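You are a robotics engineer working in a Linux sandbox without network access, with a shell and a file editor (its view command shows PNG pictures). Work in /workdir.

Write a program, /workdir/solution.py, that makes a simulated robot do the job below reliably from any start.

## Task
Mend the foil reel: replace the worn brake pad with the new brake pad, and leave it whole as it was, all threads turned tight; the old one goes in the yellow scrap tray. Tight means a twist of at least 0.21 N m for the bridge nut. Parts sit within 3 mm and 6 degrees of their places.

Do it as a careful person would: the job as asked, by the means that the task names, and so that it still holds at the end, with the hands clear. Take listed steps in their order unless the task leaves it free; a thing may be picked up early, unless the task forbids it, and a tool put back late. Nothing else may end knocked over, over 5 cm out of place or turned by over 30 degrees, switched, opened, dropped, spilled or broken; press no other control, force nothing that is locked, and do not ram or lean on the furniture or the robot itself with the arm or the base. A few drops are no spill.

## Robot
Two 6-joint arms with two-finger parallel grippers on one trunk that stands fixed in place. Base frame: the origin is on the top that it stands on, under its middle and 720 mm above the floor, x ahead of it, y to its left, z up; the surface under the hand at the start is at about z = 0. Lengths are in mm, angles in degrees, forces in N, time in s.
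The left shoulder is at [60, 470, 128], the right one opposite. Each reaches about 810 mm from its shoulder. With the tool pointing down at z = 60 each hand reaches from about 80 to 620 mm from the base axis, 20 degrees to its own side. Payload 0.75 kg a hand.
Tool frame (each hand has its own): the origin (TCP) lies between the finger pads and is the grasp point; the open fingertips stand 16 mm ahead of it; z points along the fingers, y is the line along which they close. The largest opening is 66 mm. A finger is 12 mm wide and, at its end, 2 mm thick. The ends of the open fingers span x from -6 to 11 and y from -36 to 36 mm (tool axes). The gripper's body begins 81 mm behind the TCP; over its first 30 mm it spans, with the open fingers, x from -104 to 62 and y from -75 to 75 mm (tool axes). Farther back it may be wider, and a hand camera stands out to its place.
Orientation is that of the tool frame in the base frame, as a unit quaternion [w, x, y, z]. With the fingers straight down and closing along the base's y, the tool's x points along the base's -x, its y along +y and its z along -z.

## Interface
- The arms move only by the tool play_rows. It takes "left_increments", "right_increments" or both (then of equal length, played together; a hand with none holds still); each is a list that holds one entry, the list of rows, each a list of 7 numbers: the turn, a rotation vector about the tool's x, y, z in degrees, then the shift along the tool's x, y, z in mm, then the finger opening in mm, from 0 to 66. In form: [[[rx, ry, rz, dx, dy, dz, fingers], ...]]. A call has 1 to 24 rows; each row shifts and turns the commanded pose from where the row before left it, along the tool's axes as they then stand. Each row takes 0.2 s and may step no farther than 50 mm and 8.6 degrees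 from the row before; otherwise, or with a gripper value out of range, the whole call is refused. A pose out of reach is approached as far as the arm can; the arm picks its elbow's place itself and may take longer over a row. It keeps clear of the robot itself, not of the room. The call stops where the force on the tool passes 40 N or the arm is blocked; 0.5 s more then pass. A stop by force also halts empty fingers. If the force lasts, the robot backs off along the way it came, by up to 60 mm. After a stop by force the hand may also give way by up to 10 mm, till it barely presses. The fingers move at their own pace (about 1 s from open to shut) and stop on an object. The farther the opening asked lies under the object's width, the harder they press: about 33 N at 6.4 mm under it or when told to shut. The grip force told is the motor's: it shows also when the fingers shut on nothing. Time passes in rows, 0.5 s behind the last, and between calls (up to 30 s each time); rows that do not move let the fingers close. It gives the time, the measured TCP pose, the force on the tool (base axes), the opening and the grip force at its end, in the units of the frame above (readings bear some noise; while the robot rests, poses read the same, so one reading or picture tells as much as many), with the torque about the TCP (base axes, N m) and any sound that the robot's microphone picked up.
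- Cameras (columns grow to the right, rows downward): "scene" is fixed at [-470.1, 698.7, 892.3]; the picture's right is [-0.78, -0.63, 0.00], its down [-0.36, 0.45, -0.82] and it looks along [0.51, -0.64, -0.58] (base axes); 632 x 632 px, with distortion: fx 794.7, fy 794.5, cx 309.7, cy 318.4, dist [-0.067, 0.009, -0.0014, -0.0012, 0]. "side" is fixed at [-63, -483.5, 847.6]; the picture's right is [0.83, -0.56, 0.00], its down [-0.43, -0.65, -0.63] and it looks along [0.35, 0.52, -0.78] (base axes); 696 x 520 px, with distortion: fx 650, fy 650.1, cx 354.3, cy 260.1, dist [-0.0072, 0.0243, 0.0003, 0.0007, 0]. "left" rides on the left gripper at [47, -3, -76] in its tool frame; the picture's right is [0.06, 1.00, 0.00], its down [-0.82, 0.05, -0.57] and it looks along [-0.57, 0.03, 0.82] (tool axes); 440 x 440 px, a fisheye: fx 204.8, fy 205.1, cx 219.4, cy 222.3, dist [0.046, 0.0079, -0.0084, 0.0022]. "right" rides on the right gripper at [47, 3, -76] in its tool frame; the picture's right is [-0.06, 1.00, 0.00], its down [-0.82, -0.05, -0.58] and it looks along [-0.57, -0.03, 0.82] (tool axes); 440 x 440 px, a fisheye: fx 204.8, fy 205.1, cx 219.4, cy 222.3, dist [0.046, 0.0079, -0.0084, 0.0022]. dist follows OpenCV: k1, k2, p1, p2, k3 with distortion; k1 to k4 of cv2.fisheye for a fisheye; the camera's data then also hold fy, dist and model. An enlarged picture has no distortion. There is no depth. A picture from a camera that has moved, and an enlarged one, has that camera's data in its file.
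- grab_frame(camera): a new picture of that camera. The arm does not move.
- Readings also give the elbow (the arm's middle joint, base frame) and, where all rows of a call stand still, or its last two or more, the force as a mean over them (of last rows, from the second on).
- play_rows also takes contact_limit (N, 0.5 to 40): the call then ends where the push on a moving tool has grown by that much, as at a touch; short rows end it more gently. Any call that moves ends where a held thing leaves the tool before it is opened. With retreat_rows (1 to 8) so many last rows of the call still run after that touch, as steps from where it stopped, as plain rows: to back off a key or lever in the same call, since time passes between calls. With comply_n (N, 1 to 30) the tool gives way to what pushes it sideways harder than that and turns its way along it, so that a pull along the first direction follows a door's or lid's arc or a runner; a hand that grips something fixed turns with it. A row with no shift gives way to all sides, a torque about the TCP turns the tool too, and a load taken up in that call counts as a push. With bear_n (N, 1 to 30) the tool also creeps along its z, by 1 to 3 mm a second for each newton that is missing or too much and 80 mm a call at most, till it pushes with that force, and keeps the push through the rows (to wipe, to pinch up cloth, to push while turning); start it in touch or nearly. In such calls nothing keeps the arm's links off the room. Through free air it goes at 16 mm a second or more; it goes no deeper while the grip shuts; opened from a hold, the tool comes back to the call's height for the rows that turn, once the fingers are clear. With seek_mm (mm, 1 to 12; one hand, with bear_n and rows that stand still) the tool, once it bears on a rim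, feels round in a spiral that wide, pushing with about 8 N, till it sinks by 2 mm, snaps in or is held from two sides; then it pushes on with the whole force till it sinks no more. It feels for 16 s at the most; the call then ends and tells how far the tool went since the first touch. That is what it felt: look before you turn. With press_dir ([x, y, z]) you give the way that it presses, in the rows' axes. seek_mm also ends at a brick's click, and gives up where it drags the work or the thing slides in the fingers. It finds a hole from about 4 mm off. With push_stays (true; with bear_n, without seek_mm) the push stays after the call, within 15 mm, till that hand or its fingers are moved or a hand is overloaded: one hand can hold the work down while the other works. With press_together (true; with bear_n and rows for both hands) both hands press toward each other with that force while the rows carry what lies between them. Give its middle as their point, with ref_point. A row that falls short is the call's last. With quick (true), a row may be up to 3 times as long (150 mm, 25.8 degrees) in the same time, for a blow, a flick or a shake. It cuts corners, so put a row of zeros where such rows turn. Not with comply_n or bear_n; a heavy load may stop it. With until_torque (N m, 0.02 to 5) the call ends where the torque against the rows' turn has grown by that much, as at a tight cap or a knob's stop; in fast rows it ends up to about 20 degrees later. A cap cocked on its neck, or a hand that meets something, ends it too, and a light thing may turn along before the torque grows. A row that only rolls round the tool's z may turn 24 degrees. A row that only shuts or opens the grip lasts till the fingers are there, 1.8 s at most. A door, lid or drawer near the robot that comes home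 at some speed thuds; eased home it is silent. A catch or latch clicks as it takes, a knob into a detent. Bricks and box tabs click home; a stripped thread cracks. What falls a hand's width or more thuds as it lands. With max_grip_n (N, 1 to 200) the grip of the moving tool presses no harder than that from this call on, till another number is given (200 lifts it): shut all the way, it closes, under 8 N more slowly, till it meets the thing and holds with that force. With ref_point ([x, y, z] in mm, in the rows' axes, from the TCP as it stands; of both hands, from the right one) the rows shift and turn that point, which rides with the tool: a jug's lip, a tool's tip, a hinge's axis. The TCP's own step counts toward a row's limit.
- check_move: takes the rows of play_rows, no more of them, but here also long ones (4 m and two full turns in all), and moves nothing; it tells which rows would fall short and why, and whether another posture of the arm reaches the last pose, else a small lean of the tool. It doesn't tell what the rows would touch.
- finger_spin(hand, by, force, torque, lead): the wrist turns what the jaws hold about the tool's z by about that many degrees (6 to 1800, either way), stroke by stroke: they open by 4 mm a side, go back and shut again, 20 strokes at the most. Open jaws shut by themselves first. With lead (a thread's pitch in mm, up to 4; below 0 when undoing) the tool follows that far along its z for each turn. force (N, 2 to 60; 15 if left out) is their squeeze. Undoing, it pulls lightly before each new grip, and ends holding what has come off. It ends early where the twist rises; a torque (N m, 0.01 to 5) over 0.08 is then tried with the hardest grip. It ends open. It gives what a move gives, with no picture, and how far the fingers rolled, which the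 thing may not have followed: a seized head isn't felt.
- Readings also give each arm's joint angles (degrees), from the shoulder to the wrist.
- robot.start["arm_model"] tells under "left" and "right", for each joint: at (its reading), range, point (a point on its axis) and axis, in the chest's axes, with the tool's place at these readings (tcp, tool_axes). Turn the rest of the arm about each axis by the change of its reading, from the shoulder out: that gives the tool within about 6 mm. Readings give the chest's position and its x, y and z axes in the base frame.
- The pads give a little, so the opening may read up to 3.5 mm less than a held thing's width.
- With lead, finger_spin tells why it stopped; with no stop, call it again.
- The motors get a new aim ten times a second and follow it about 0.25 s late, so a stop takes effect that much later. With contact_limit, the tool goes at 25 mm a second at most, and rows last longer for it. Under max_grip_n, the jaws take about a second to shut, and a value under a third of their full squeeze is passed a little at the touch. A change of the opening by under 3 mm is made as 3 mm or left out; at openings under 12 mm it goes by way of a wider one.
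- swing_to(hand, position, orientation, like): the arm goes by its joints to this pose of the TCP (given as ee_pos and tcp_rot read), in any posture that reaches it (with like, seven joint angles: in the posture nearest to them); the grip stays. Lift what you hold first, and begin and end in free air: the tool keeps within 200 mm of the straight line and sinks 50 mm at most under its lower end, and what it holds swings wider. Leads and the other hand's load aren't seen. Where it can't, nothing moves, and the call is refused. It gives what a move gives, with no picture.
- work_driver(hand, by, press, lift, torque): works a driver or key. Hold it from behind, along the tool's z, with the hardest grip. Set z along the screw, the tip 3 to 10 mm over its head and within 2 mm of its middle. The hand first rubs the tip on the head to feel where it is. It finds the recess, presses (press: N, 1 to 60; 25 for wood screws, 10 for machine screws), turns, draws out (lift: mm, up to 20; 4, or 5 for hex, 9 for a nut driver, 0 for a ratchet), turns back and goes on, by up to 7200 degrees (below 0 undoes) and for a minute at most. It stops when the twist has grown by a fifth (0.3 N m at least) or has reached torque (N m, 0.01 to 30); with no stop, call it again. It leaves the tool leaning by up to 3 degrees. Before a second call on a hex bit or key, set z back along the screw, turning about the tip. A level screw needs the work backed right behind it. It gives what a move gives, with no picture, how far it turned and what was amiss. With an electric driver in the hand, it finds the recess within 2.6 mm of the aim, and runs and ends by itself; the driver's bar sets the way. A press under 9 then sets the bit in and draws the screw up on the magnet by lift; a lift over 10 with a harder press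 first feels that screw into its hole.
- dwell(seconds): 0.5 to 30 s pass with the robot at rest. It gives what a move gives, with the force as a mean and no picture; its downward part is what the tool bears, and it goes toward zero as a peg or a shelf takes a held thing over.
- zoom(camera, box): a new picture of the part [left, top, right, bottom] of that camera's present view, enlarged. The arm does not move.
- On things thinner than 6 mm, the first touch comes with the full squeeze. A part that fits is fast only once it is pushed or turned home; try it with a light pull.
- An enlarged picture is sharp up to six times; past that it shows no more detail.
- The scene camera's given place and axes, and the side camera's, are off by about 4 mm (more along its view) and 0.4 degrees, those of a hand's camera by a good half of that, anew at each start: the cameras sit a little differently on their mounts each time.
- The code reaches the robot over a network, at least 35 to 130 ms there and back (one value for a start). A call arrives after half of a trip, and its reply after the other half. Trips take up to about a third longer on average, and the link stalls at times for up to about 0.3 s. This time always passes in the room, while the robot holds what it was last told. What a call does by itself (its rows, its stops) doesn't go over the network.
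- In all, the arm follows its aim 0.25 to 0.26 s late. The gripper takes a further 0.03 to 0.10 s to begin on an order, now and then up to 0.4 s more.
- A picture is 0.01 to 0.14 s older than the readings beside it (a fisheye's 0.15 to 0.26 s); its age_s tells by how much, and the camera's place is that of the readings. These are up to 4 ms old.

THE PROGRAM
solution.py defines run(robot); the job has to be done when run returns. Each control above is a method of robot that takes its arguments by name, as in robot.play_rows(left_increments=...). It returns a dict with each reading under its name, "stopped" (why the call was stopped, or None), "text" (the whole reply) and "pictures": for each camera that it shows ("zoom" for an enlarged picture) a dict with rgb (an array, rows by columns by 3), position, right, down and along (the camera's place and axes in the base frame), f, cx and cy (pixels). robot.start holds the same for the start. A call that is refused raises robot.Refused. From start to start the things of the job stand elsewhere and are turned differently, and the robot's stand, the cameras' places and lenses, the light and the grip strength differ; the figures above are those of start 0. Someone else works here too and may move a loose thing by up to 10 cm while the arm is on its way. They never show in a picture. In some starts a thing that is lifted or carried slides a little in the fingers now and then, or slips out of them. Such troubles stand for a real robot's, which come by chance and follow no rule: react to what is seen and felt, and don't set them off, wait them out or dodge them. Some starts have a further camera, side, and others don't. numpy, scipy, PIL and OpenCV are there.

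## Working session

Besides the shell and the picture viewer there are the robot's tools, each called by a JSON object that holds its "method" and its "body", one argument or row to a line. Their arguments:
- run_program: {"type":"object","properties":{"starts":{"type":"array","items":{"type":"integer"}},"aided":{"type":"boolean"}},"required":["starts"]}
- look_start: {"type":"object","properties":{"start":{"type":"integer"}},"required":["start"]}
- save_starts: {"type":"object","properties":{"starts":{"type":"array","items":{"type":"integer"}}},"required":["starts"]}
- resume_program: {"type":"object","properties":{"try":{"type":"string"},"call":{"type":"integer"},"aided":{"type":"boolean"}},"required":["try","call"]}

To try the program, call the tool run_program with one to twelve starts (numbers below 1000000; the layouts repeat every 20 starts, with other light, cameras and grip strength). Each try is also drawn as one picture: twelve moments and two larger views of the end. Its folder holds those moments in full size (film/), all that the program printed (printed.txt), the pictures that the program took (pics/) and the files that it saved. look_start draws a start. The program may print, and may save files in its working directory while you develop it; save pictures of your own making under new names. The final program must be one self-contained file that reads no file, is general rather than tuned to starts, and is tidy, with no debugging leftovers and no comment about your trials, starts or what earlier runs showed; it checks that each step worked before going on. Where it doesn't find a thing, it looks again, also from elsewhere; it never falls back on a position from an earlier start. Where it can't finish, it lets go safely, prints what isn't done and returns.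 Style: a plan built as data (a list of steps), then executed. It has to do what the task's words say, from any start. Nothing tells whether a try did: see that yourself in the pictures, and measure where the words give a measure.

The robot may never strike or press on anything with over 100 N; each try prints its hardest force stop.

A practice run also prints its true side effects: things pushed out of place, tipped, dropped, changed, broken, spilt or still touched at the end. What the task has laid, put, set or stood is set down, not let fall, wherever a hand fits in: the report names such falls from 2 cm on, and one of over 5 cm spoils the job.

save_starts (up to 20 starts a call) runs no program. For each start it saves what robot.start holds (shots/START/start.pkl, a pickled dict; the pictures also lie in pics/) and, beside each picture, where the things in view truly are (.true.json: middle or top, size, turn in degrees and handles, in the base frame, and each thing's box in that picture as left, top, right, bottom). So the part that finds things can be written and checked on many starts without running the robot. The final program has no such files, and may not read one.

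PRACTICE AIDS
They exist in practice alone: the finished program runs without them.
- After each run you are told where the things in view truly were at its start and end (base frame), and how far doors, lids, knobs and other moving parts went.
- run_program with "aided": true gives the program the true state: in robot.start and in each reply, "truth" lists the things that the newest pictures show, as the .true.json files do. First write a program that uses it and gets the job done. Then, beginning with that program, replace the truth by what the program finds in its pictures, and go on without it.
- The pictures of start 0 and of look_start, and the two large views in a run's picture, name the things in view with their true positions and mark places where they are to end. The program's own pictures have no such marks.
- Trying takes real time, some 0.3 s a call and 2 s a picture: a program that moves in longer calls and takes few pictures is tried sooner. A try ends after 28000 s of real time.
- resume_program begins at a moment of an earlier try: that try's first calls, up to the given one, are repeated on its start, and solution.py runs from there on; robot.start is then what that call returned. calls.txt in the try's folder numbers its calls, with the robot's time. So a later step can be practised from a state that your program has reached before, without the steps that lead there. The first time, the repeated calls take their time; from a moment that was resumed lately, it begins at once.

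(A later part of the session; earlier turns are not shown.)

```bash
cd /workdir; cat dev/src/e_plan.py; cat dev/tail.py dev/build.py dev/h.py dev/lf.py dev/tp.py
```

```text
# ---------------------------------------------------------------- what stands where, and the ways round it

OVER_REEL, OVER_TABLE, TRAY_FLOOR = 150, 70, 4

# A place for a part, the tool's pose that has it there, and the joint angles when it is raised by lift.
Stance = collections.namedtuple('Stance', 'cost arm spin place tool opening lift hover')


class Bulk:
    """Shapes at their poses, each grown by its own margin."""

    def __init__(self, items):
        self.balls = np.vstack([placed(np.vstack(shape.balls), T) + [0, 0, 0, margin]
                                for shape, T, margin in items if shape.balls])
        self.planes = stacked([E - [0, 0, 0, margin] for shape, T, margin in items for E in moved(shape.solids, T)])

    def room(self, other, T):
        """The distance that is left to other, which stands at T."""
        return min(clearance(placed(other.balls, T), self.planes), clearance(placed(self.balls, inv(T)), other.planes))


def cheapest(stances):
    """The first of stances that is good enough, else the cheapest, else None."""
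    best = None
    for stance in stances:
        if best is None or stance.cost < best.cost - .7:
            best = stance
        if best.cost < 1.5:
            break
    return best


def hand_bulk(opening, load=None):
    return Bulk([(hand_shape(opening), np.eye(4), 0)] + ([(load.shape, load.hold, 0)] if load else []))


class Bench:
    """What is known of the things on the table, and how the arms can get at them."""

    def __init__(self, arms):
        self.arms, self.stand, self.parts = arms, stand_shape(), all_parts()
        self.reel, self.leaflet, self.tray = fixtures()
        self.failed = []  # tool poses that came to nothing

    def things(self, but=None):
        """All that stand at a known place."""
        return [thing for thing in (self.reel, self.leaflet, self.tray, *self.parts.values())
                if thing.where not in (None, 'hand') and thing is not but]

    def shapes(self, but=None):
        """Each thing's shape and pose, and the margin that the hands keep to it."""
        return [(self.stand, thing.pose, 2) if thing is self.reel else
                (thing.shape, thing.pose, 1 if thing.where == 'reel' else thing.margin) for thing in self.things(but)]

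    def obstacles(self, arm, but=None, table=-3):
        room = Shape().drum(62, 0, 85).drum(45, 85, 450).drum(115, 0, 130, at=arm.chain.shoulder[:2])
        back = 560 if self.leaflet.pose is None else max(560, self.leaflet.pose[0, 3] + 100)
        other_hand = np.sort([-arm.sign * 260, -arm.sign * 600])
        room.solids += [box((-999, -999, -99), (999, 999, table)), box((back, -999, 0), (1999, 999, 999)),
                        box((0, other_hand[0], 180), (380, other_hand[1], 600))]
        return Bulk([(room, np.eye(4), 0)] + self.shapes(but))

    def blind(self, view, but=None, arm=None):
        """Tell a view what hides things in it."""
        shapes = [(shape, T) for shape, T, _ in self.shapes(but)]
        if arm and arm.load and arm.load is not but:
            shapes.append((arm.load.shape, arm.pose @ arm.load.hold))
        view.blinds = view.own_blinds + [E for shape, T in shapes for E in moved(shape.solids, inv(view.pose) @ T)]
        return view

    # -- places

    def seat(self, part):
        return self.reel.pose @ part.seat

    def places(self, part, where, near):
        """Poses for a part on the reel, in the tray or on the table, each with a cost, the cheapest first."""
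        if where == 'reel':
            return [(0, self.seat(part))]
        if where == 'tray':
            return [(np.hypot(x, y) / 4, self.tray.pose @ frame((x, y, TRAY_FLOOR)))
                    for x, y in sorted(itertools.product((0, 9, -9), (0, 18, -18)), key=np.linalg.norm)]
        grid = np.stack(np.meshgrid(np.arange(120., 401, 20), np.arange(-420., 421, 20)), -1).reshape(-1, 2)
        spots = []
        for yaw in part.yaws[::5]:
            covered = grid[:, None] + np.linspace(-part.half, part.half, 7) @ rot((0, 0, yaw))[:2, :2].T
            spaces = [np.linalg.norm(covered - arm.chain.shoulder[:2], axis=2).min(1) - 150 for arm in self.arms]
            spaces += [np.linalg.norm(covered, axis=2).min(1) - 70]
            spaces += [thing.distance(covered).min(1) for thing in self.things(part)]
            space = np.min(spaces, 0) - part.radius
            cost = np.linalg.norm(grid - near[:2, 3], axis=1) / 40 + np.maximum(0, 70 - space) / 4
            spots += [(c, frame((*xy, 0), (0, 0, yaw))) for c, xy in zip(cost[space > 30], grid[space > 30])]
        return sorted(spots, key=lambda spot: spot[0])

    def lift_at(self, part, place):
        by_the_reel = self.reel.distance(place[:2, 3]) < 25 + part.radius
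        return max(25, (OVER_REEL if by_the_reel else OVER_TABLE) - place[2, 3])

    # -- stances

    def stances(self, arm, part, hold, place, obstacles, spins, give=0):
        """The turns of place at which the arm can come from above with that hold. give eats into the margins."""
        hand, lift = hand_bulk(part.open), self.lift_at(part, place)
        for spin in spins:
            tool = spun(place, spin) @ inv(hold)
            if not (arm.may_reach(tool) and arm.may_reach(raised(tool, lift))):
                continue
            room = np.inf
            for height in np.arange(0, lift, 14):
                room = min(room, obstacles.room(hand, raised(tool, height)))
                if room < -give:
                    break
            q = None if room < -give else arm.joints_for(tool, None, 1 - give / 3)
            hover = None if q is None else arm.joints_for(raised(tool, lift), q, 1 - give / 3)
            if hover is None or clearance(arm.forearm(q), obstacles.planes) < 0:
                continue
            cost = max(0, 6 - room) + 2 * max(0, 3 - min(arm.leeway(q), arm.leeway(hover)))
            cost += 20 * sum(np.abs(gap(tool, T)).max() < 15 for T in self.failed)
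            yield Stance(cost, arm, spin, spun(place, spin), tool, part.open, lift, hover)

    def putting(self, arm, part, hold, places, give=0):
        """A cheap stance for putting a part down at one of places, or None."""
        obstacles, found = self.obstacles(arm, part), []
        for cost, place in places:
            stance = cheapest(self.stances(arm, part, hold, place, obstacles, part.spins, give))
            if stance:
                found.append(stance._replace(cost=stance.cost + cost))
                if stance.cost < 3 or len(found) == 8:
                    break
        return cheapest(found)

    def taking(self, part, start, places):
        """A cheap stance for taking a part at start with a hold that also serves at one of places, or None.
        It had best arrive there unturned."""
        best, obstacles = None, [self.obstacles(arm, part) for arm in self.arms]
        for (pitch, roll), (arm, around) in itertools.product(part.leans, zip(self.arms, obstacles)):
            hold, effort = part.hold_for(pitch, roll), abs(pitch) / 3 + 2 * abs(roll)
            if best and effort + places[0][0] + 2 > best.cost:
                break
            put = any(self.stances(arm, part, hold, start, around, part.spins)) and self.putting(arm, part, hold, places)
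            if put:
                take = cheapest(self.stances(arm, part, hold, start, around, [put.spin, *part.spins]))
                take = take._replace(cost=take.cost + put.cost + effort)
                best = take if best is None or take.cost < best.cost else best
        return best

    def relay(self, part, where, holder=None):
        """A spot on the table that a part can be brought to, and from there on to where."""
        goals, tried = self.places(part, where, part.pose), []
        for _, spot in self.places(part, 'table', goals[0][1]):
            if len(tried) < 12 and all(np.linalg.norm(gap(spot, T)[:3]) > 55 for T in tried):
                tried.append(spot)
                first_leg = self.putting(holder, part, part.hold, [(0, spot)]) if holder else self.taking(part, part.pose, [(0, spot)])
                if first_leg and self.taking(part, spot, goals):
                    return [(0, spot)]
        raise Trouble(f'there is no way to bring the {part.name} to the {where}')

    def sweep(self, nut):
        """The stances of the widest stroke that a hand can make round a nut on its stud, in anticlockwise order."""
        place, best = self.reel.pose @ nut.home, (0, [])
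        for (pitch, _), arm in itertools.product(nut.leans, self.arms):
            if best[0] > (330 if pitch == 0 else 160) - 2 * abs(pitch):
                break
            run, hold = [], nut.hold_for(pitch, 0)
            stances = list(self.stances(arm, nut, hold, place, self.obstacles(arm, nut), range(-180, 180, 10)))
            for stance in stances * 2:
                joined = run and stance.cost < 20 and 0 < arm.sign * (stance.hover[5] - run[-1].hover[5]) < 16
                run = run + [stance] if joined else [stance]
                merit = 10 * (len(run) - 1) - 2 * abs(pitch) - np.mean([stance.cost for stance in run])
                best = max(best, (merit, run), key=lambda pair: pair[0])
        if len(best[1]) < 5:
            raise Trouble(f'no hand can turn the {nut.name}')
        return best[1]

    # -- ways

    def way(self, arm, goal):
        """Joint angles, row by row, that lead the arm and its load to goal clear of all things."""
        obstacles, hand = self.obstacles(arm, table=30), hand_bulk(max(arm.grip, round(arm.opening)), arm.load)

        def room(q):
            return min(obstacles.room(hand, arm.pose_at(q)), clearance(arm.forearm(q), obstacles.planes))

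        ends = [(arm.pose_at(q), room(q) - 1.5) for q in (arm.q, goal)]

        def needed(q):
            T = arm.pose_at(q)
            return min(14, *(at_end + np.linalg.norm(gap(T, end)[:3]) / 5 for end, at_end in ends))

        @functools.lru_cache(None)
        def clear(a, b):
            return all(room(q) > needed(q) for q in arm.swing([np.array(a), np.array(b)], 15))

        lifts = ((0, 0), (5, 0), (10, 0), (17, 0), (26, 0), (20, 25), (36, 0), (40, 40))
        pairs = sorted(itertools.product(lifts, lifts), key=np.sum)
        for detour, (up, down) in itertools.product(([], [arm.drawn_up(arm.home, 10)]), pairs):
            stations = [arm.q, arm.drawn_up(arm.q, *up), *detour, arm.drawn_up(goal, *down), goal]
            if all(clear(tuple(a), tuple(b)) for a, b in zip(stations, stations[1:])):
                log('way', up, down, len(detour), [round(e[1], 1) for e in ends])  #D
                return arm.swing(stations)
        raise Trouble(f'the {arm.side} arm has no free way')


# ================= development tail
import sys, os, pickle
sys.path.insert(0, '/workdir/dev')
import h as H
DEV = dict(tap=None, n=0, t0=time.process_time(), f=None)
NAMES = {'reel': 'bridge bar', 'scrap tray': 'yellow', 'left nut': 'nut', 'right nut': 'nut', 'new pad': 'new brake', 'worn pad': 'worn'}

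def fmt(a):
    if isinstance(a, (float, np.floating)): return f'{a:.2f}'
    if isinstance(a, np.ndarray): return '[' + ' '.join(f'{x:.1f}' for x in a.ravel()) + ']'
    return str(a)

def log(*a):
    tap = DEV['tap']
    line = (f'#{tap.n} ' if tap else '') + ' '.join(map(fmt, a))
    if DEV['f']: DEV['f'].write(line + '\n'); DEV['f'].flush()
    elif DEV.get('echo'): sys.stdout.write(line + '\n')

def truly(thing):
    tap = DEV['tap']
    if not tap or not tap.truth: return ''
    key = NAMES.get(thing.name, thing.name)
    return 'T' + str([(t.get('centre'), t.get('yaw'), t.get('tilt')) for t in tap.truth if key in t['name']])

def note(view, fit, *a):
    DEV['n'] += 1
    tap = DEV['tap']; name = f'{tap.n if tap else 0:04d}_{a[0]}'
    log(*a, f'sup {fit.support:.2f} n {fit.count}')
    if tap:
        os.makedirs('fits', exist_ok=True)
        cv2.imwrite(f'fits/{name}.jpg', H.draw(view, [fit], 2)[:, :, ::-1], [1, 80])
        pickle.dump((a, dict(view.__dict__, rgb=None), cv2.imencode('.png', tap.pic['rgb'])[1], fit.pose), open(f'fits/{name}.pkl', 'wb'))

_print = print
def print(*a):
    _print(*a); log('PRINT', *a)

def run(robot):
    robot = DEV['tap'] = H.Tap(robot); DEV['f'] = open('log.txt', 'w')
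    first, job = 0, None
    if RESUME:
        first, job = H.load(robot, RESUME)
        exec(PATCH)
    job = job or Job(robot)
    for i, step in list(enumerate(PLAN))[first:STOP]:
        log('=====', i, step, 't', job.arms[0].reply['time_s'], job.arms[1].reply['time_s'], 'cpu', time.process_time() - DEV['t0'])
        ok = carry_out(job, step)
        if not ok:
            print('Not done:', '; '.join(' '.join(step) for step in PLAN[i:]))
            give_up(job) if 'give_up' in globals() else None
            return
        H.save(robot, f'{i + 1:02d}', (i + 1, job))
    print('The reel is mended.' if STOP is None else 'stopped as asked', 'cpu', round(time.process_time() - DEV['t0']))
"""build.py [final] [resume=PATH] [stop=N] [patch=CODE]"""
import glob,sys,re
src=''.join(open(f).read() for f in sorted(glob.glob('/workdir/dev/src/*.py')))
o=dict(a.split('=',1) for a in sys.argv[1:] if '=' in a)
dev=src+open('/workdir/dev/tail.py').read()+f"\nRESUME={o.get('resume')!r}\nSTOP={o.get('stop')}\nPATCH={o.get('patch','')!r}\n"
open('/workdir/dev/lib.py','w').write(dev)
if 'final' in sys.argv:
    open('/workdir/solution.py','w').write(''.join(l for l in src.splitlines(True) if not l.rstrip().endswith('#D')))
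elif 'lib' not in sys.argv:
    open('/workdir/solution.py','w').write("import sys; sys.path.insert(0,'/workdir/dev')\nfrom lib import run\n")
# development harness: call counting, logging, checkpoints
import sys,pickle,os,time,json
import numpy as np,cv2
np.set_printoptions(precision=2,suppress=True,linewidth=200)
class Tap:
    def __init__(s,robot,n=0): s._r=robot; s.n=n; s.start=robot.start; s.Refused=robot.Refused; s.pic=None; s.truth=robot.start.get('truth'); s.f=open('tap.txt','w')
    def __getattr__(s,k):
        if k.startswith('_'): raise AttributeError(k)
        def call(**a):
            try: r=getattr(s._r,k)(**a)
            except s._r.Refused as e:
                s.n+=1; s.f.write(f'== {s.n} {k} REFUSED {e}\n'); raise
            s.n+=1
            s.f.write(f'== {s.n} {k} { {x:(y if not x.endswith("increments") else len(y[0])) for x,y in a.items()} } stopped={r["stopped"]}\n{r["text"]}\n'); s.f.flush()
            if r.get('truth'): s.truth=r['truth']
            if r.get('pictures'): s.pic=list(r['pictures'].values())[0]
            return r
        return call
class P(pickle.Pickler):
    def persistent_id(s,o): return 'robot' if isinstance(o,Tap) else None
def save(tap,name,obj):
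    with open(f'ck_{name}.pkl','wb') as f: P(f).dump((tap.n,obj))
    open('checkpoints.txt','a').write(f'{name} call {tap.n}\n')
def load(tap,path):
    class U(pickle.Unpickler):
        def persistent_load(s,i): return tap
    n,obj=U(open(path,'rb')).load()
    if tap is not None: tap.n=n
    return obj
def draw(view,fits,k=2,raw=None):
    from lib import apply
    im=cv2.resize(np.clip(view.rgb,0,255).astype(np.uint8),None,fx=k,fy=k,interpolation=cv2.INTER_CUBIC)
    for f in fits:
        if f is None or not f.count: continue
        uv=view.project(apply(f.seen,f.points)) if hasattr(f,'seen') else view.pixels(apply(f.pose,f.points))
        for u,p in zip(uv,f.matches):
            cv2.circle(im,tuple(int(x) for x in ((u+.5)*k-.5)*8),6,(0,255,0) if p>.5 else (255,0,255),-1,cv2.LINE_AA,3)
    return im
def montage(ims,cols,name):
    ims=list(ims); H=max(i.shape[0] for i in ims); W=max(i.shape[1] for i in ims)
    ims=[cv2.copyMakeBorder(i,0,H-i.shape[0],0,W-i.shape[1],0) for i in ims]
    while len(ims)%cols: ims.append(np.zeros_like(ims[0]))
    cv2.imwrite(name,np.vstack([np.hstack(ims[i:i+cols]) for i in range(0,len(ims),cols)])[:,:,::-1])
def brief(r,h):
    return f"t={r['time_s']} stop={r['stopped']} F={r[h+'_force']} T={r[h+'_ft_torque']} open={r[h+'_opening']} gf={r[h+'_gripper_force']} q={r[h+'_joint angles']} "+' | '.join(l for l in r['text'].split('\n') if not l.startswith(('left_','right_','time_s','chest')) and 'joints allow' not in l)
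import sys,glob; sys.path.insert(0,'/workdir/dev')
from x1 import *
def truth(s):
    d={}
    for f in glob.glob(f'/workdir/shots/{s}/**/*.true.json',recursive=True):
        t=json.load(open(f)); t=t if isinstance(t,list) else t.get('things',t)
        for o in t:
            if 'centre' in o or o['name'] not in d: d[o['name']]=o
    return d
def tpose(o,dy=90):
    c=o.get('centre',o.get('top')); return frame([c[0],c[1],0],(0,0,o['yaw']+dy))
def start(s): return pickle.load(open(f'/workdir/shots/{s}/start.pkl','rb'))
if __name__=='__main__':
    ims=[]
    for s,cam in ((0,'side'),(6,'side'),(5,'scene'),(17,'side'),(3,'scene'),(19,'side')):
        v=View(start(s)['pictures'][cam]); d=truth(s)
        f=Fit(v,whole_reel(),tpose(d['bridge bar']),spread(8,8,8,.4,.4,.4),WIDE); v.pose=tpose(d['bridge bar'])@inv(f.pose)@v.pose
        T=tpose(d['leaflet']); im=np.clip(v.rgb,0,255).astype(np.uint8).copy(); print(s,f.support)
        for y in (-210,210):
            for x,z,c in ((-96.5,0,(255,0,0)),(96.5,0,(0,255,0)),(0,265,(0,0,255)),(40,265,(255,0,255))): cv2.circle(im,tuple(int(x) for x in v.pixels(apply(T,[x,y,z]))),3,c,-1)
        ims.append(im)
    montage(ims,3,'/workdir/pics/lf.png')
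# offline planner test on the true layouts
from lf import *
import lib,time
class R: Refused=KeyError
def setup(s):
    r=R(); r.start=start(s); d=truth(s); job=Job(r); b=job.bench
    for th,n in ((b.reel,'bridge bar'),(b.leaflet,'leaflet'),(b.tray,'yellow scrap tray'),(b.parts['new pad'],'new brake pad')):
        th.pose,th.where=tpose(d[n]),'table'
    for p in b.parts.values():
        if p.name!='new pad': p.pose,p.where=b.reel.pose@p.home,'reel'
    for a in job.arms: a.q=a.home.copy()
    return job
def go(job,arm,q):
    n=0
    for o in job.arms:
        if o is not arm and o.away: n+=len(job.bench.way(o,o.home)); o.q=o.home.copy()
    n+=len(job.bench.way(arm,q)); arm.q=q.copy(); return n
def desc(st): return f'{st.arm.side[0]} c{st.cost:4.1f} yaw{yaw_of(st.tool):5.0f} pitch{np.degrees(np.arcsin(st.tool[2,0])):4.0f} roll{np.degrees(np.arcsin(st.tool[2,1])):3.0f} at({st.place[0,3]:.0f},{st.place[1,3]:.0f},{yaw_of(st.place):.0f})'
def sim(s,job=None,out=print):
    job=job or setup(s); b=job.bench; T0=time.process_time()
    for step in PLAN[1:-1]:
        t=time.process_time(); part=b.parts[step[1]]; msg=f'{s:2d} {" ".join(step):26s}'
        try:
            if step[0]=='tighten' or (isinstance(part,Nut) and part.where=='reel'):
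                sw=b.sweep(part); st=sw[-1 if step[0]=='tighten' else 0]; n=go(job,st.arm,st.hover); msg+=f' sweep {10*len(sw)-10} {desc(st)} r{n}'
                if step[0]=='tighten': part.pose=b.reel.pose@part.home; out(msg+f' {time.process_time()-t:.1f}s'); continue
                st=sw[-1]; arm=st.arm; arm.q=st.hover; arm.load,part.where,part.hold=part,'hand',inv(st.tool)@st.place
            goal=step[2]
            while part.where!=goal:
                if part.where!='hand':
                    st=b.taking(part,part.pose,b.places(part,goal,part.pose)) or b.taking(part,part.pose,b.relay(part,goal))
                    arm=st.arm; arm.grip=arm.opening=part.open; n=go(job,arm,st.hover); msg+=f' take {desc(st)} r{n}'
                    arm.load,part.where,part.hold=part,'hand',inv(st.tool)@part.pose
                arm.grip,arm.opening=part.width-9,part.width; where=goal
                st=b.putting(arm,part,part.hold,b.places(part,where,part.pose),2)
                if not st: where,st='table',b.putting(arm,part,part.hold,b.relay(part,where,arm),2); msg+=' RELAY'
                n=go(job,arm,st.hover); msg+=f' | put {desc(st)} r{n}'
                arm.load,part.pose,part.where=None,st.place,where; arm.grip=arm.opening=part.open
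        except Trouble as e:
            out(msg+' FAIL '+str(e)); return False
        out(msg+f' {time.process_time()-t:.1f}s')
    out(f'{s} total {time.process_time()-T0:.0f}s'); return True
if __name__=='__main__':
    for s in map(int,sys.argv[1:]): sim(s)
```

```bash
cd /workdir; cat dev/src/f_job.py
```

```text
# ---------------------------------------------------------------- the work

TIGHT = .3  # N m, well over what the bridge nuts need


class Stroke:
    """A hand that turns a nut on its stud through an arc of stances. Angles count anticlockwise from the first."""

    def __init__(self, nut, stances):
        self.nut, self.first, self.arm, self.arc = nut, stances[0], stances[0].arm, 10 * (len(stances) - 1)
        self.hold, self.plumb = inv(self.first.tool) @ self.first.place, tilt_of(self.first.tool) > 179

    def tool(self, angle, rise=0):
        return upright(spun(self.first.place, angle), self.nut.pose[2, 3] + rise) @ inv(self.hold)

    @property
    def angle(self):
        rough = self.arm.sign * (self.arm.q[5] - self.first.hover[5])
        return rough + wrapped(yaw_of(inv(self.first.place) @ self.arm.pose @ self.hold) - rough)

    def swing(self, by, rise=0, press=0, **options):
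        if self.plumb:
            return self.arm.roll(by, rise, **options)
        shares = np.linspace(0, 1, int(abs(by) / 6.5) + 2)[1:]
        goals = [self.tool(self.angle + share * by, share * rise - press) for share in shares]
        return self.arm.move(*goals, free=self.arm.grip > self.nut.width, **options)

    def grip_at(self, angle, run_up=0):
        """Take the nut anew; gives the joints' friction as felt in a run-up with open fingers."""
        self.arm.set_grip(self.nut.open)
        self.swing(angle - run_up - self.angle)
        self.arm.settle(self.tool(self.angle), 1.2, 3)
        if run_up:
            self.swing(run_up)
        friction = self.arm.torque_about(self.nut.pose[:3, 3])
        self.arm.clamp(self.nut)
        return friction

    def turn(self, by, press=0, **options):
        """Turn the gripped nut and follow it along its thread; tells whether nothing held it up."""
        def height_after(angle):
            return np.clip(self.nut.pose[2, 3] + angle * THREAD_PITCH / 360, NUT_HOME, NUT_LOOSE)
        start = self.angle
        if press:
            self.arm.move(raised(self.arm.pose, -press), free=False)
        whole = self.swing(by, height_after(by) - self.nut.pose[2, 3], press, **options)
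        self.nut.pose = upright(self.nut.pose, height_after(self.angle - start))
        log('turn', by, whole, self.angle - start, self.nut.pose[2, 3], gap(self.arm.pose, self.tool(self.angle)), self.arm.opening, self.arm.torque_about(self.nut.pose[:3, 3]), self.arm.reply[self.arm.side + '_force'], truly(self.nut))  #D
        return whole

    def comes_off(self):
        start = self.arm.pose
        for pull in (4, 12):
            self.arm.move(raised(start, pull), step=3, free=False)
            log('pull', pull, self.arm.pose[2, 3] - start[2, 3])  #D
            if self.arm.pose[2, 3] < start[2, 3] + .6 * pull:
                self.arm.move(start, free=False)
                return False
        return True

    def undo(self):
        for _ in range(4500 // self.arc):
            self.grip_at(0)
            self.turn(self.arc)
            if self.nut.pose[2, 3] > NUT_LOOSE - 1.5 and self.comes_off():
                return
        raise Trouble(f'the {self.nut.name} does not come off')

    def comes_tight(self):
        """Go on in small steps with a fresh grip, till the twist is up or the fingers begin to slip."""
        friction, twists = self.grip_at(min(self.arc - 12, self.arc / 2 + 25), -10), []
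        while len(twists) < 12:
            self.turn(-4)
            twists.append(self.arm.torque_about(self.nut.pose[:3, 3]) - friction)
            if twists[-1] > TIGHT or .8 * TIGHT < max(twists[:-2], default=0) == max(twists):
                print(f'the {self.nut.name} is tight at {max(twists):.2f} N m')
                return True
        return False

    def do_up(self):
        for _ in range(4500 // self.arc):
            self.grip_at(self.arc)
            press = 2.5 * (self.nut.pose[2, 3] > NUT_LOOSE - 2.5)
            if not self.turn(-self.arc, press, until_torque=.12) and self.comes_tight():
                return
        raise Trouble(f'the {self.nut.name} does not come tight')


class Job:
    """Each step goes by what is known of the things, so that it can be taken up again after a trouble."""

    def __init__(self, robot):
        self.robot, self.arms = robot, [Arm(robot, side) for side in ('left', 'right')]
        self.bench = Bench(self.arms)
        self.cameras = {name: None for name in robot.start['pictures'] if name not in MOUNTS}
        self.stance = None  # the one under which a hand is at work

    # -- getting about

    def go(self, arm, q):
        for mover, goal in [(other, other.home) for other in self.arms if other is not arm and other.away] + [(arm, q)]:
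            mover.run_joints(self.bench.way(mover, goal))

    def hover(self, stance):
        self.stance = None
        self.go(stance.arm, stance.hover)
        self.stance = stance

    def rise(self):
        """Straight up from the work."""
        arm, top = self.stance.arm, self.stance.tool[2, 3] + self.stance.lift
        if arm.pose[2, 3] < top:
            arm.move(raised(arm.pose, top - arm.pose[2, 3]), step=8, free=arm.load is None)

    def look_from(self, arm, p, yaw):
        """A view from above the point p, or from as near to it as the hand gets."""
        obstacles, hand = self.bench.obstacles(arm), hand_bulk(arm.grip, arm.load)
        for point in np.linspace(p, arm.pose_at(arm.home)[:3, 3], 16):
            q = arm.joints_for(downward(point, yaw), None, 1)
            if q is not None and obstacles.room(hand, arm.pose_at(q)) > 8:
                self.stance = None
                self.go(arm, q)
                break
        return arm.look()

    # -- finding

    def fixed_views(self):
        views = [View(self.robot.grab_frame(camera=name)['pictures'][name]) for name in self.cameras]
        for view, pose in zip(views, self.cameras.values()):
            if pose is not None:
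                view.pose, view.doubt = pose, PLACED_CAMERA
        return views

    def spotted(self, thing, views):
        """Search the views for a thing on the table, first near where it last was."""
        fields = [((0, -460), (760 if thing is self.bench.leaflet else 600, 460))]
        if thing.pose is not None:
            fields.insert(0, (thing.pose[:2, 3] - 130, thing.pose[:2, 3] + 130))
        for low, high in fields:
            quality, pose = search([self.bench.blind(view, thing) for view in views], thing, low, high, self.bench.things(thing))
            log('search', thing.name, len(views), quality, None if pose is None else untwist(pose), truly(thing))  #D
            if quality > .47:
                thing.pose, thing.where = pose, 'table'
                return True
        return False

    def locate(self, thing, views):
        """Find a thing in these views, or else with further ones from one lookout after another."""
        lookouts = [(arm, (x, arm.sign * y, 230), arm.sign * yaw) for x, y, yaw in LOOKOUTS for arm in self.arms]
        while not self.spotted(thing, views):
            if not lookouts:
                raise Trouble(f'the {thing.name} is nowhere to be seen')
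            views = views[-5:] + [self.look_from(*lookouts.pop(0))]

    def survey(self):
        bench, reel = self.bench, self.bench.reel
        for arm in self.arms:
            if arm.away:
                arm.run_joints(arm.swing([arm.q, arm.drawn_up(arm.q, 8), arm.drawn_up(arm.home, 20), arm.home]))
            if not arm.find_mount():
                print(f'the {arm.side} fingers do not show well; their camera is taken to sit as usual')
        views = self.fixed_views()
        self.locate(reel, views)
        for name, view in zip(self.cameras, views):
            fit = Fit(view, reel.shape, reel.pose, view.doubt_at(reel.pose), WIDE)
            if fit.support > .5:
                self.cameras[name] = reel.pose @ inv(fit.pose) @ view.pose
        for part in bench.parts.values():
            if part.name != 'new pad':
                part.pose, part.where = reel.pose @ part.home, 'reel'
        views = []
        for arm in self.arms:
            for x, y, z, yaw in REEL_LOOKOUTS:
                view = self.look_from(arm, reel.pose[:3, 3] + [x, arm.sign * y, z], arm.sign * yaw)
                if not arm.learn(view, reel.shape, reel.pose):
                    raise Trouble(f'the {arm.side} hand does not see the reel')
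                views.append(view)
        self.rest()
        views += self.fixed_views()
        for thing in (bench.leaflet, bench.tray, bench.parts['new pad']):
            self.locate(thing, views)

    def sight_reel(self, arm):
        """Learn from the reel where the hand is, and see how its load sits."""
        view, reel = arm.look(), self.bench.reel
        if not arm.learn(self.bench.blind(view, reel, arm), self.bench.stand, reel.pose):
            raise Trouble(f'the {arm.side} hand does not see the reel')
        if arm.load:
            arm.see_load(view)
        return view

    def sight(self, arm, thing):
        """See from close by where a thing stands; gives how far that is from where it was thought to be."""
        if thing.where == 'reel':
            view, guess, doubt = self.sight_reel(arm), thing.pose, spread(.6, .6, 3, .5, .5, .1)
        else:
            view, guess = arm.look(), upright(thing.pose, TRAY_FLOOR * (thing.where == 'tray'))
            doubt = spread(8, 8, 2.5, 1, 1, 6 * thing.half.any() + .1)
        fit = Fit(self.bench.blind(view, thing, arm), thing.shape, guess, doubt, NEAR if thing.where == 'reel' else WIDE)
        note(view, fit, 'sight', thing.name, gap(fit.pose, thing.pose), untwist(fit.pose), truly(thing))  #D
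        if fit.support < .4:
            thing.where = None
            raise Trouble(f'the {thing.name} is not where it was')
        moved_by, thing.pose = np.linalg.norm(gap(fit.pose, thing.pose)[:3]), fit.pose
        return moved_by

    # -- taking and putting

    def take(self, part, where):
        bench = self.bench
        stance = bench.taking(part, part.pose, bench.places(part, where, part.pose))
        stance = stance or bench.taking(part, part.pose, bench.relay(part, where))
        arm, hold = stance.arm, inv(stance.tool) @ part.pose
        log('take', part.name, arm.side, stance.cost, stance.spin, yaw_of(stance.tool), 180 - tilt_of(stance.tool), stance.hover)  #D
        arm.set_grip(part.open)
        self.hover(stance)
        for height in (stance.lift, part.height - part.grip + 10):
            if height < stance.lift:
                arm.move(raised(part.pose, height) @ inv(hold))
            if part.where == 'reel':
                self.sight_reel(arm)
            elif self.sight(arm, part) > 15:
                return self.rise()
        arm.settle(raised(part.pose, height) @ inv(hold), 1, 3)
        arm.move(part.pose @ inv(hold), step=5)
        miss = arm.settle(part.pose @ inv(hold), .9, 3)
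        log('at', miss, gap(arm.pose, part.pose @ inv(hold)))  #D
        arm.clamp(part)
        self.lift_off(arm, part, hold)

    def lift_off(self, arm, part, hold):
        arm.load, part.where, part.hold = part, 'hand', hold
        self.rise()
        arm.see_load(arm.look())

    def sinks(self, arm, part, place, within, step=4):
        """Lower the held part to place; tells whether it came that near to it."""
        for push in (3, 8):
            arm.move(raised(place, -push) @ inv(part.hold), step=step, free=False)
            log('sink', place[2, 3], push, gap(arm.pose @ part.hold, place), arm.reply[arm.side + '_force'])  #D
            if (arm.pose @ part.hold)[2, 3] < place[2, 3] + within:
                return True
        return False

    def slide_on(self, arm, part, place):
        """Find the tip that the part goes onto, and lead the part down to its seat."""
        mouth, seat = raised(place, part.mouth - place[2, 3]), place[2, 3]
        self.sight_reel(arm)
        for nudge in NUDGES:
            above = shifted(mouth, (*nudge, 4))
            arm.move(above @ inv(part.hold), step=8)
            self.sight_reel(arm)
            miss = arm.settle(above @ inv(part.hold))
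            log('mouth', nudge, miss, gap(arm.pose @ part.hold, above), truly(part))  #D
            if self.sinks(arm, part, shifted(mouth, (*nudge, max(-8, seat - part.mouth))), 3, 2):
                break
        else:
            raise Trouble(f'the {part.name} does not go on')
        for z in [*np.arange(part.mouth - 22, seat + 8, -20), seat]:
            if not self.sinks(arm, part, raised(place, z - seat), 3.5):
                raise Trouble(f'the {part.name} sticks')

    def put(self, part, where):
        bench, arm = self.bench, next(arm for arm in self.arms if arm.load is part)
        stance = bench.putting(arm, part, part.hold, bench.places(part, where, part.pose), 2)
        if not stance and where != 'table':
            where, stance = 'table', bench.putting(arm, part, part.hold, bench.relay(part, where, arm), 2)
        if not stance:
            raise Trouble(f'there is no place for the {part.name}')
        log('put', part.name, where, arm.side, stance.cost, stance.spin, untwist(stance.place), yaw_of(stance.tool), stance.hover)  #D
        self.hover(stance)
        if where == 'reel':
            self.slide_on(arm, part, stance.place)
        else:
            if where == 'tray' and self.sight(arm, bench.tray) > 6:
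                return
            arm.see_load(arm.look())
            arm.move(raised(stance.place, 18) @ inv(part.hold))
            arm.settle(raised(stance.place, 18) @ inv(part.hold), 1.2, 2)
            if not self.sinks(arm, part, stance.place, 5):
                raise Trouble(f'something is under the {part.name}')
        arm.load, part.pose, part.where = None, stance.place, where
        arm.set_grip(part.open)
        self.rise()
        if self.sight(arm, part) > 3 and where == 'reel':
            part.where = 'astray'
            raise Trouble(f'the {part.name} is not home')

    def at_nut(self, nut, end):
        """Bring a hand round a nut on its stud, at the first or the last stance of its stroke."""
        stances = self.bench.sweep(nut)
        stroke, arm = Stroke(nut, stances), stances[0].arm
        log('sweep', nut.name, arm.side, stroke.arc, 180 - tilt_of(stances[0].tool), stances[0].hover, stances[-1].hover)  #D
        arm.set_grip(nut.open)
        self.hover(stances[end])
        self.sight(arm, nut)
        nut.pose = upright(self.bench.seat(nut), np.clip(nut.pose[2, 3], NUT_HOME, NUT_LOOSE))
        arm.move(stroke.tool(stroke.angle, 16))
        arm.settle(stroke.tool(stroke.angle, 16), 1, 3)
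        arm.move(stroke.tool(stroke.angle), step=5)
        return stroke

    # -- steps

    def bring(self, name, where):
        part = self.bench.parts[name]
        for _ in range(12):
            for thing in (part, self.bench.tray):
                if thing.where is None:
                    self.locate(thing, self.fixed_views() + [arm.look() for arm in self.arms])
            if part.where == where:
                return
            if part.where == 'hand':
                self.put(part, where)
            elif part.where == 'reel' and isinstance(part, Nut):
                stroke = self.at_nut(part, 0)
                stroke.undo()
                self.lift_off(stroke.arm, part, stroke.hold)
            else:
                self.take(part, where)
        raise Trouble(f'the {name} does not get there')

    def tighten(self, name):
        self.bring(name, 'reel')
        nut = self.bench.parts[name]
        stroke = self.at_nut(nut, -1)
        stroke.do_up()
        stroke.arm.set_grip(nut.open)
        self.rise()
        self.sight(stroke.arm, nut)
        if nut.pose[2, 3] > NUT_HOME + 2.5:
            raise Trouble(f'the {name} is not down on the bar')

    def rest(self):
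        self.stance = None
        for arm in self.arms:
            if arm.away:
                arm.run_joints(self.bench.way(arm, arm.home))

    # -- troubles

    def recover(self):
        """Note what has left a hand, and get the hand at work clear."""
        for arm in self.arms:
            if arm.load and not arm.holds(arm.load):
                arm.load.pose = upright(arm.pose @ arm.load.hold, 0)
                arm.load.where = arm.load = None
        if self.stance:
            arm = self.stance.arm
            self.bench.failed.append(self.stance.tool)
            if not arm.load and arm.grip < arm.opening + 3:
                arm.set_grip(min(FULL_OPEN, max(self.stance.opening, arm.grip)))
            self.rise()
            self.stance = None


NUDGES = [(0, 0), (0, 0), (1.5, 0), (-1.5, 0), (0, 1.5), (0, -1.5)]
REEL_LOOKOUTS = [(10, 130, 205, 0), (10, 90, 185, -40), (10, 80, 170, 20)]  # from the reel, toward the hand's side
LOOKOUTS = [(230, 200, -60), (330, 260, 0), (200, 250, 90), (300, 120, 150), (380, 330, -100)]

PLAN = [
    ('survey',),
    ('bring', 'left nut', 'table'),
    ('bring', 'right nut', 'table'),
    ('bring', 'bridge bar', 'table'),
    ('bring', 'spring', 'table'),
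    ('bring', 'flange', 'table'),
    ('bring', 'foil roll', 'table'),
    ('bring', 'hub', 'table'),
    ('bring', 'worn pad', 'tray'),
    ('bring', 'new pad', 'reel'),
    ('bring', 'hub', 'reel'),
    ('bring', 'foil roll', 'reel'),
    ('bring', 'flange', 'reel'),
    ('bring', 'spring', 'reel'),
    ('bring', 'bridge bar', 'reel'),
    ('bring', 'left nut', 'reel'),
    ('tighten', 'left nut'),
    ('bring', 'right nut', 'reel'),
    ('tighten', 'right nut'),
    ('rest',),
]


def carry_out(job, step, tries=6):
    for attempt in range(tries):
        try:
            if attempt:
                job.recover()
            getattr(job, step[0])(*step[1:])
            return True
        except (Trouble, job.robot.Refused) as trouble:
            print(f'{" ".join(step)}: {trouble}')
    return False


def run(robot):
    job = Job(robot)
    for i, step in enumerate(PLAN):
        if not carry_out(job, step):
            print('Not done:', '; '.join(' '.join(step) for step in PLAN[i:]))
            return
    print('The reel is mended.')
```

```bash
cd /workdir; cut -c1-230 runs/022_start0/log.txt | grep -v ' turn \| learn \| sink ' | tail -90
```

```text
#416 load flange [-1.3 0.0 -0.8 0.1 0.3 -0.0] [183.0 281.3 67.4 0.3 -0.2 -0.5] T[([183.0, 281.0, 74.0], -149.0, 0)] sup 0.75 n 96
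#416 put flange reel left 2.80 80 [282.1 -48.5 82.0 0.0 0.0 80.7] 80.69 [65.4 41.8 36.4 3.9 95.0 148.3]
#416 way (0, 0) (5, 0) 0 [np.float64(39.7), np.float64(25.5)]
#418 load flange [0.2 -0.0 0.1 0.1 -0.2 0.0] [278.2 -55.2 139.1 1.1 -0.6 80.1] T[([276.0, -57.0, 146.0], -64.0, 1)] sup 0.77 n 96
#420 load flange [0.0 -0.0 -0.0 0.2 -0.4 0.0] [277.1 -52.7 120.8 0.1 -0.2 80.2] T[([275.0, -54.0, 128.0], -64.0, 0)] sup 0.79 n 95
#428 mouth (0, 0) 1.22 [-0.4 -0.9 1.6 -0.1 0.1 0.1] T[([280.0, -51.0, 134.0], -63.0, 0)]
#434 sight flange [-0.2 0.2 0.4 -0.2 0.0 -0.0] [282.0 -48.3 82.4 -0.2 0.2 80.7] T[([280.0, -50.0, 89.0], -63.0, 0)] sup 0.70 n 105
#434 ===== 13 ('bring', 'spring', 'reel') t 731.90 541.50 cpu 52.26
#434 take spring right 7.01 -30 -40.00 7.47 [73.1 20.7 88.3 9.8 68.5 111.3]
#435 way (0, 0) (0, 0) 0 [np.float64(35.0), np.float64(74.4)]
#436 way (0, 0) (0, 0) 0 [np.float64(74.9), np.float64(31.3)]
#438 sight spring [0.3 0.4 -0.7 -0.1 -0.3 -0.0] [161.0 -19.0 -2.8 -0.5 -0.7 -10.0] T[([159.0, -19.0, 8.0], -99.0, 0)] sup 0.69 n 64
#440 sight spring [0.1 -0.1 0.4 0.6 0.6 -0.0] [161.1 -19.1 -2.4 0.0 -0.1 -10.0] T[([159.0, -19.0, 8.0], -99.0, 0)] sup 0.75 n 63
#447 at 0.90 [-0.0 0.9 0.2 0.0 -0.1 -0.1]
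#448 clamp spring 17.60 25.00
#450 load spring [0.5 -0.4 -0.2 -0.9 -1.4 0.0] [160.3 -17.5 67.3 -0.7 -1.2 -10.0] T[([158.0, -17.0, 77.0], -99.0, 0)] sup 0.58 n 52
#450 put spring reel right 3.05 0 [282.1 -48.5 96.0 0.0 0.0 0.7] -29.31 [56.7 23.1 69.2 12.1 88.5 86.6]
#450 way (0, 0) (5, 0) 0 [np.float64(32.0), np.float64(25.5)]
#452 load spring [-0.3 0.2 0.2 0.6 1.0 0.0] [279.9 -47.5 149.6 1.2 1.4 1.2] T[([278.0, -49.0, 159.0], -67.0, 2)] sup 0.61 n 52
#454 load spring [-0.0 0.0 -0.0 0.2 0.4 -0.0] [284.3 -46.2 125.9 0.7 0.3 1.1] T[([282.0, -47.0, 135.0], -67.0, 0)] sup 0.60 n 53
#462 mouth (0, 0) 1.66 [-0.9 -1.2 1.9 -0.2 0.4 0.0] T[([279.0, -51.0, 136.0], -68.0, 1)]
#467 sight spring [0.3 0.3 0.7 -0.1 0.1 -0.0] [282.5 -48.2 96.7 -0.1 0.1 0.7] T[([281.0, -49.0, 104.0], -68.0, 0)] sup 0.70 n 41
#467 ===== 14 ('bring', 'bridge bar', 'reel') t 739.50 777.10 cpu 54.50
#467 take bridge bar right 2.44 0 -30.29 0.06 [27.1 -9.5 129.2 2.5 61.0 58.1]
#468 way (0, 0) (5, 0) 0 [np.float64(31.3), np.float64(39.5)]
#470 sight bridge bar [-0.3 -0.4 1.1 -0.0 -0.1 -0.2] [301.4 -340.4 1.0 -0.0 -0.1 59.6] T[([295.0, -341.0, 5.0], -31.0, 0)] sup 0.83 n 163
#472 sight bridge bar [0.2 -0.0 -0.5 0.0 -0.1 0.0] [301.7 -340.4 0.5 -0.1 -0.2 59.6] T[([295.0, -341.0, 5.0], -31.0, 0)] sup 0.81 n 156
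#479 at 1.34 [-1.2 0.6 -0.4 0.1 0.1 -0.5]
#480 clamp bridge bar 29.60 28.20
#482 load bridge bar [0.0 -0.5 0.1 -0.0 -0.1 0.2] [303.9 -344.3 67.4 -0.9 -0.9 59.0] T[([297.0, -345.0, 72.0], -32.0, 1)] sup 0.70 n 138
#482 put bridge bar reel right 0 0 [282.1 -48.5 112.0 0.0 0.0 0.7] -89.50 [61.1 22.8 69.6 2.5 87.9 151.5]
#482 way (5, 0) (10, 0) 0 [np.float64(36.5), np.float64(11.0)]
#484 load bridge bar [-0.0 0.1 0.5 0.2 -0.1 -0.1] [286.3 -46.9 145.8 -0.1 -1.6 -0.1] T[([284.0, -48.0, 151.0], -91.0, 1)] sup 0.76 n 138
#486 load bridge bar [-0.0 0.1 -0.1 -0.1 -0.1 -0.0] [282.5 -47.3 137.2 0.1 -0.2 -0.0] T[([280.0, -49.0, 143.0], -91.0, 0)] sup 0.76 n 138
#494 mouth (0, 0) 1.24 [-0.6 -0.9 1.3 -0.1 -0.1 0.2] T[([280.0, -51.0, 146.0], -90.0, 0)]
#499 sight bridge bar [-0.5 -0.6 -0.2 0.0 -0.1 0.1] [281.6 -49.1 111.8 0.0 -0.1 0.8] T[([280.0, -50.0, 117.0], -90.0, 0)] sup 0.82 n 129
#499 ===== 15 ('bring', 'left nut', 'reel') t 739.50 816.40 cpu 55.57
#499 take left nut left 0.00 0 0.00 0.50 [67.6 5.7 110.0 -0.9 64.0 69.0]
#500 way (0, 0) (0, 0) 0 [np.float64(23.9), np.float64(76.5)]
#501 way (0, 0) (0, 0) 0 [np.float64(72.2), np.float64(42.0)]
#503 sight left nut [0.5 -0.7 -1.3 -0.2 0.0 -0.0] [200.6 138.6 -0.1 -0.1 -0.4 0.0] T[([200.0, 139.0, 7.0], -77.0, 0), ([315.0, -241.0, 7.0], 127.0, 0)] sup 0.68 n 74
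#505 sight left nut [0.6 0.8 -1.5 0.1 0.2 0.0] [201.2 139.4 -1.6 0.1 -0.3 0.0] T[([200.0, 139.0, 7.0], -77.0, 0), ([315.0, -241.0, 7.0], 127.0, 0)] sup 0.61 n 73
#512 at 1.06 [0.2 -1.0 0.2 -0.3 0.0 -0.3]
#513 clamp left nut 26.30 32.90
#515 load left nut [0.5 0.0 -1.1 0.1 -0.4 -0.0] [201.6 138.0 66.8 0.3 -0.6 -0.2] T[([200.0, 138.0, 75.0], -76.0, 1), ([315.0, -241.0, 7.0], 127.0, 0)] sup 0.54 n 60
#515 put left nut reel left 0 0 [281.2 31.5 130.0 0.0 0.0 0.7] 0.69 [63.5 27.7 60.0 0.0 92.1 65.6]
#515 way (0, 0) (5, 0) 0 [np.float64(40.9), np.float64(16.0)]
#517 load left nut [-0.1 0.0 -0.0 0.1 1.5 -0.0] [278.9 27.2 148.9 1.1 1.7 0.4] T[([277.0, 25.0, 158.0], -76.0, 1), ([315.0, -241.0, 7.0], 127.0, 0)] sup 0.61 n 60
#519 load left nut [-0.3 0.0 0.7 0.1 -1.0 0.0] [282.4 27.4 134.2 -0.1 -0.7 1.2] T[([280.0, 26.0, 143.0], -75.0, 1), ([315.0, -241.0, 7.0], 127.0, 0)] sup 0.66 n 60
#526 mouth (0, 0) 0.50 [0.3 0.4 0.3 0.1 0.1 -0.4] T[([280.0, 30.0, 148.0], -76.0, 0), ([315.0, -241.0, 7.0], 127.0, 0)]
#531 sight left nut [0.2 0.3 -2.0 -0.1 -0.2 -0.0] [281.3 31.9 128.0 -0.1 -0.2 0.7] T[([280.0, 30.0, 136.0], -75.0, 0), ([315.0, -241.0, 7.0], 127.0, 0)] sup 0.73 n 73
#531 ===== 16 ('tighten', 'left nut') t 857.20 822.30 cpu 56.44
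#531 sweep left nut left 330 0.00 [63.6 27.7 61.2 -0.5 90.9 -164.2] [63.6 27.7 61.2 -0.5 90.8 165.8]
#531 way (0, 0) (0, 0) 0 [np.float64(19.7), np.float64(10.8)]
#533 sight left nut [-0.4 -0.1 1.8 0.1 0.1 0.0] [280.9 31.8 129.8 0.0 -0.1 0.7] T[([280.0, 30.0, 136.0], -75.0, 0), ([315.0, -241.0, 7.0], 127.0, 0)] sup 0.50 n 73
#541 clamp left nut 26.80 32.60
#546 clamp left nut 26.70 33.00
#552 clamp left nut 26.40 32.80
#559 clamp left nut 26.30 32.20
#564 clamp left nut 26.30 32.80
#568 clamp left nut 26.10 32.80
#572 clamp left nut 26.30 32.00
#577 clamp left nut 26.50 32.40
#578 PRINT the left nut is tight at 0.39 N m
#581 sight left nut [-0.1 0.4 -1.3 -0.1 -0.1 0.0] [281.0 31.9 120.8 -0.1 -0.1 0.7] T[([280.0, 30.0, 128.0], -109.0, 0), ([315.0, -241.0, 7.0], 127.0, 0)] sup 0.63 n 37
#581 ===== 17 ('bring', 'right nut', 'reel') t 954.90 822.30 cpu 57.24
#581 take right nut right 0.00 0 0.00 0.54 [40.7 2.3 114.5 2.4 63.3 41.6]
#582 way (0, 0) (0, 0) 0 [np.float64(9.9), np.float64(73.4)]
#583 way (0, 0) (0, 0) 0 [np.float64(76.2), np.float64(28.8)]
#585 sight right nut [1.3 0.4 0.2 -0.4 -0.0 -0.0] [320.4 -239.0 -0.1 -0.1 -0.5 0.0] T[([280.0, 30.0, 128.0], -109.0, 0), ([315.0, -241.0, 7.0], 127.0, 0)] sup 0.70 n 74
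#587 sight right nut [-0.1 -0.1 -0.6 0.3 0.1 0.0] [320.4 -239.1 -0.7 0.3 -0.3 0.0] T[([280.0, 30.0, 128.0], -109.0, 0), ([315.0, -241.0, 7.0], 127.0, 0)] sup 0.58 n 74
#590 at 0.80 [0.4 -0.5 1.0 -0.0 -0.1 0.1]
#591 clamp right nut 26.80 26.50
#592 PRINT bring right nut reel: the right arm was stopped in row 7 (right hand): the held thing left the tool
#598 search right nut 4 0.67 [316.0 -234.2 0.0 0.0 0.0 0.0] T[([280.0, 30.0, 128.0], -109.0, 0), ([312.0, -236.0, 7.0], 145.0, 0)]
#598 take right nut right 0.00 -20 -19.99 0.00 [41.7 2.9 113.7 2.5 63.9 62.4]
#598 way (0, 0) (0, 0) 0 [np.float64(30.8), np.float64(32.8)]
#600 sight right nut [0.9 0.4 0.0 0.1 -0.3 0.0] [316.9 -233.8 0.0 0.1 -0.3 0.0] T[([280.0, 30.0, 128.0], -109.0, 0), ([312.0, -236.0, 7.0], 145.0, 0)] sup 0.58 n 74
#602 sight right nut [0.3 -0.2 -1.3 -0.1 0.4 0.0] [317.3 -234.1 -1.3 0.0 0.0 0.0] T[([280.0, 30.0, 128.0], -109.0, 0), ([312.0, -236.0, 7.0], 145.0, 0)] sup 0.60 n 73
#608 at 2.04 [-1.5 1.4 -0.1 0.3 0.2 0.2]
#609 clamp right nut 26.10 32.10
#611 load right nut [2.6 -1.2 -0.3 0.7 1.7 0.0] [318.8 -233.9 69.9 1.1 1.8 0.4] T[([280.0, 30.0, 128.0], -109.0, 0), ([313.0, -235.0, 78.0], 145.0, 0)] sup 0.61 n 61
#611 put right nut reel right 0 0 [283.1 -128.5 130.0 0.0 0.0 0.7] -19.31 [57.2 8.7 88.9 0.7 82.6 77.6]
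#611 way (0, 0) (5, 0) 0 [np.float64(39.3), np.float64(16.0)]
#613 load right nut [0.1 -0.0 -0.0 0.2 0.2 -0.0] [282.5 -128.6 154.0 -0.2 0.4 0.6] T[([280.0, 30.0, 128.0], -109.0, 0), ([278.0, -129.0, 163.0], 145.0, 2)] sup 0.54 n 61
#615 load right nut [-0.2 0.1 0.1 0.1 0.1 0.0] [284.7 -127.1 139.5 0.4 -0.1 0.8] T[([280.0, 30.0, 128.0], -109.0, 0), ([280.0, -128.0, 148.0], 145.0, 3)] sup 0.52 n 61
#617 mouth (0, 0) 0.47 [-0.2 -0.1 -0.8 -0.2 -0.2 -0.2] T[([280.0, 30.0, 128.0], -109.0, 0), ([278.0, -129.0, 147.0], 145.0, 3)]
#623 sight right nut [0.1 -0.0 0.5 0.0 0.0 -0.0] [283.2 -128.5 130.5 0.0 0.0 0.7] T[([280.0, 30.0, 128.0], -109.0, 0), ([99.0, -149.0, 18.0], 33.0, 90)] sup 0.11 n 73
#623 PRINT bring right nut reel: the right nut is not where it was
#628 search right nut 4 0.42 [228.9 -52.8 0.0 0.0 0.0 -0.0] T[([280.0, 30.0, 128.0], -109.0, 0), ([99.0, -149.0, 18.0], 33.0, 90)]
```

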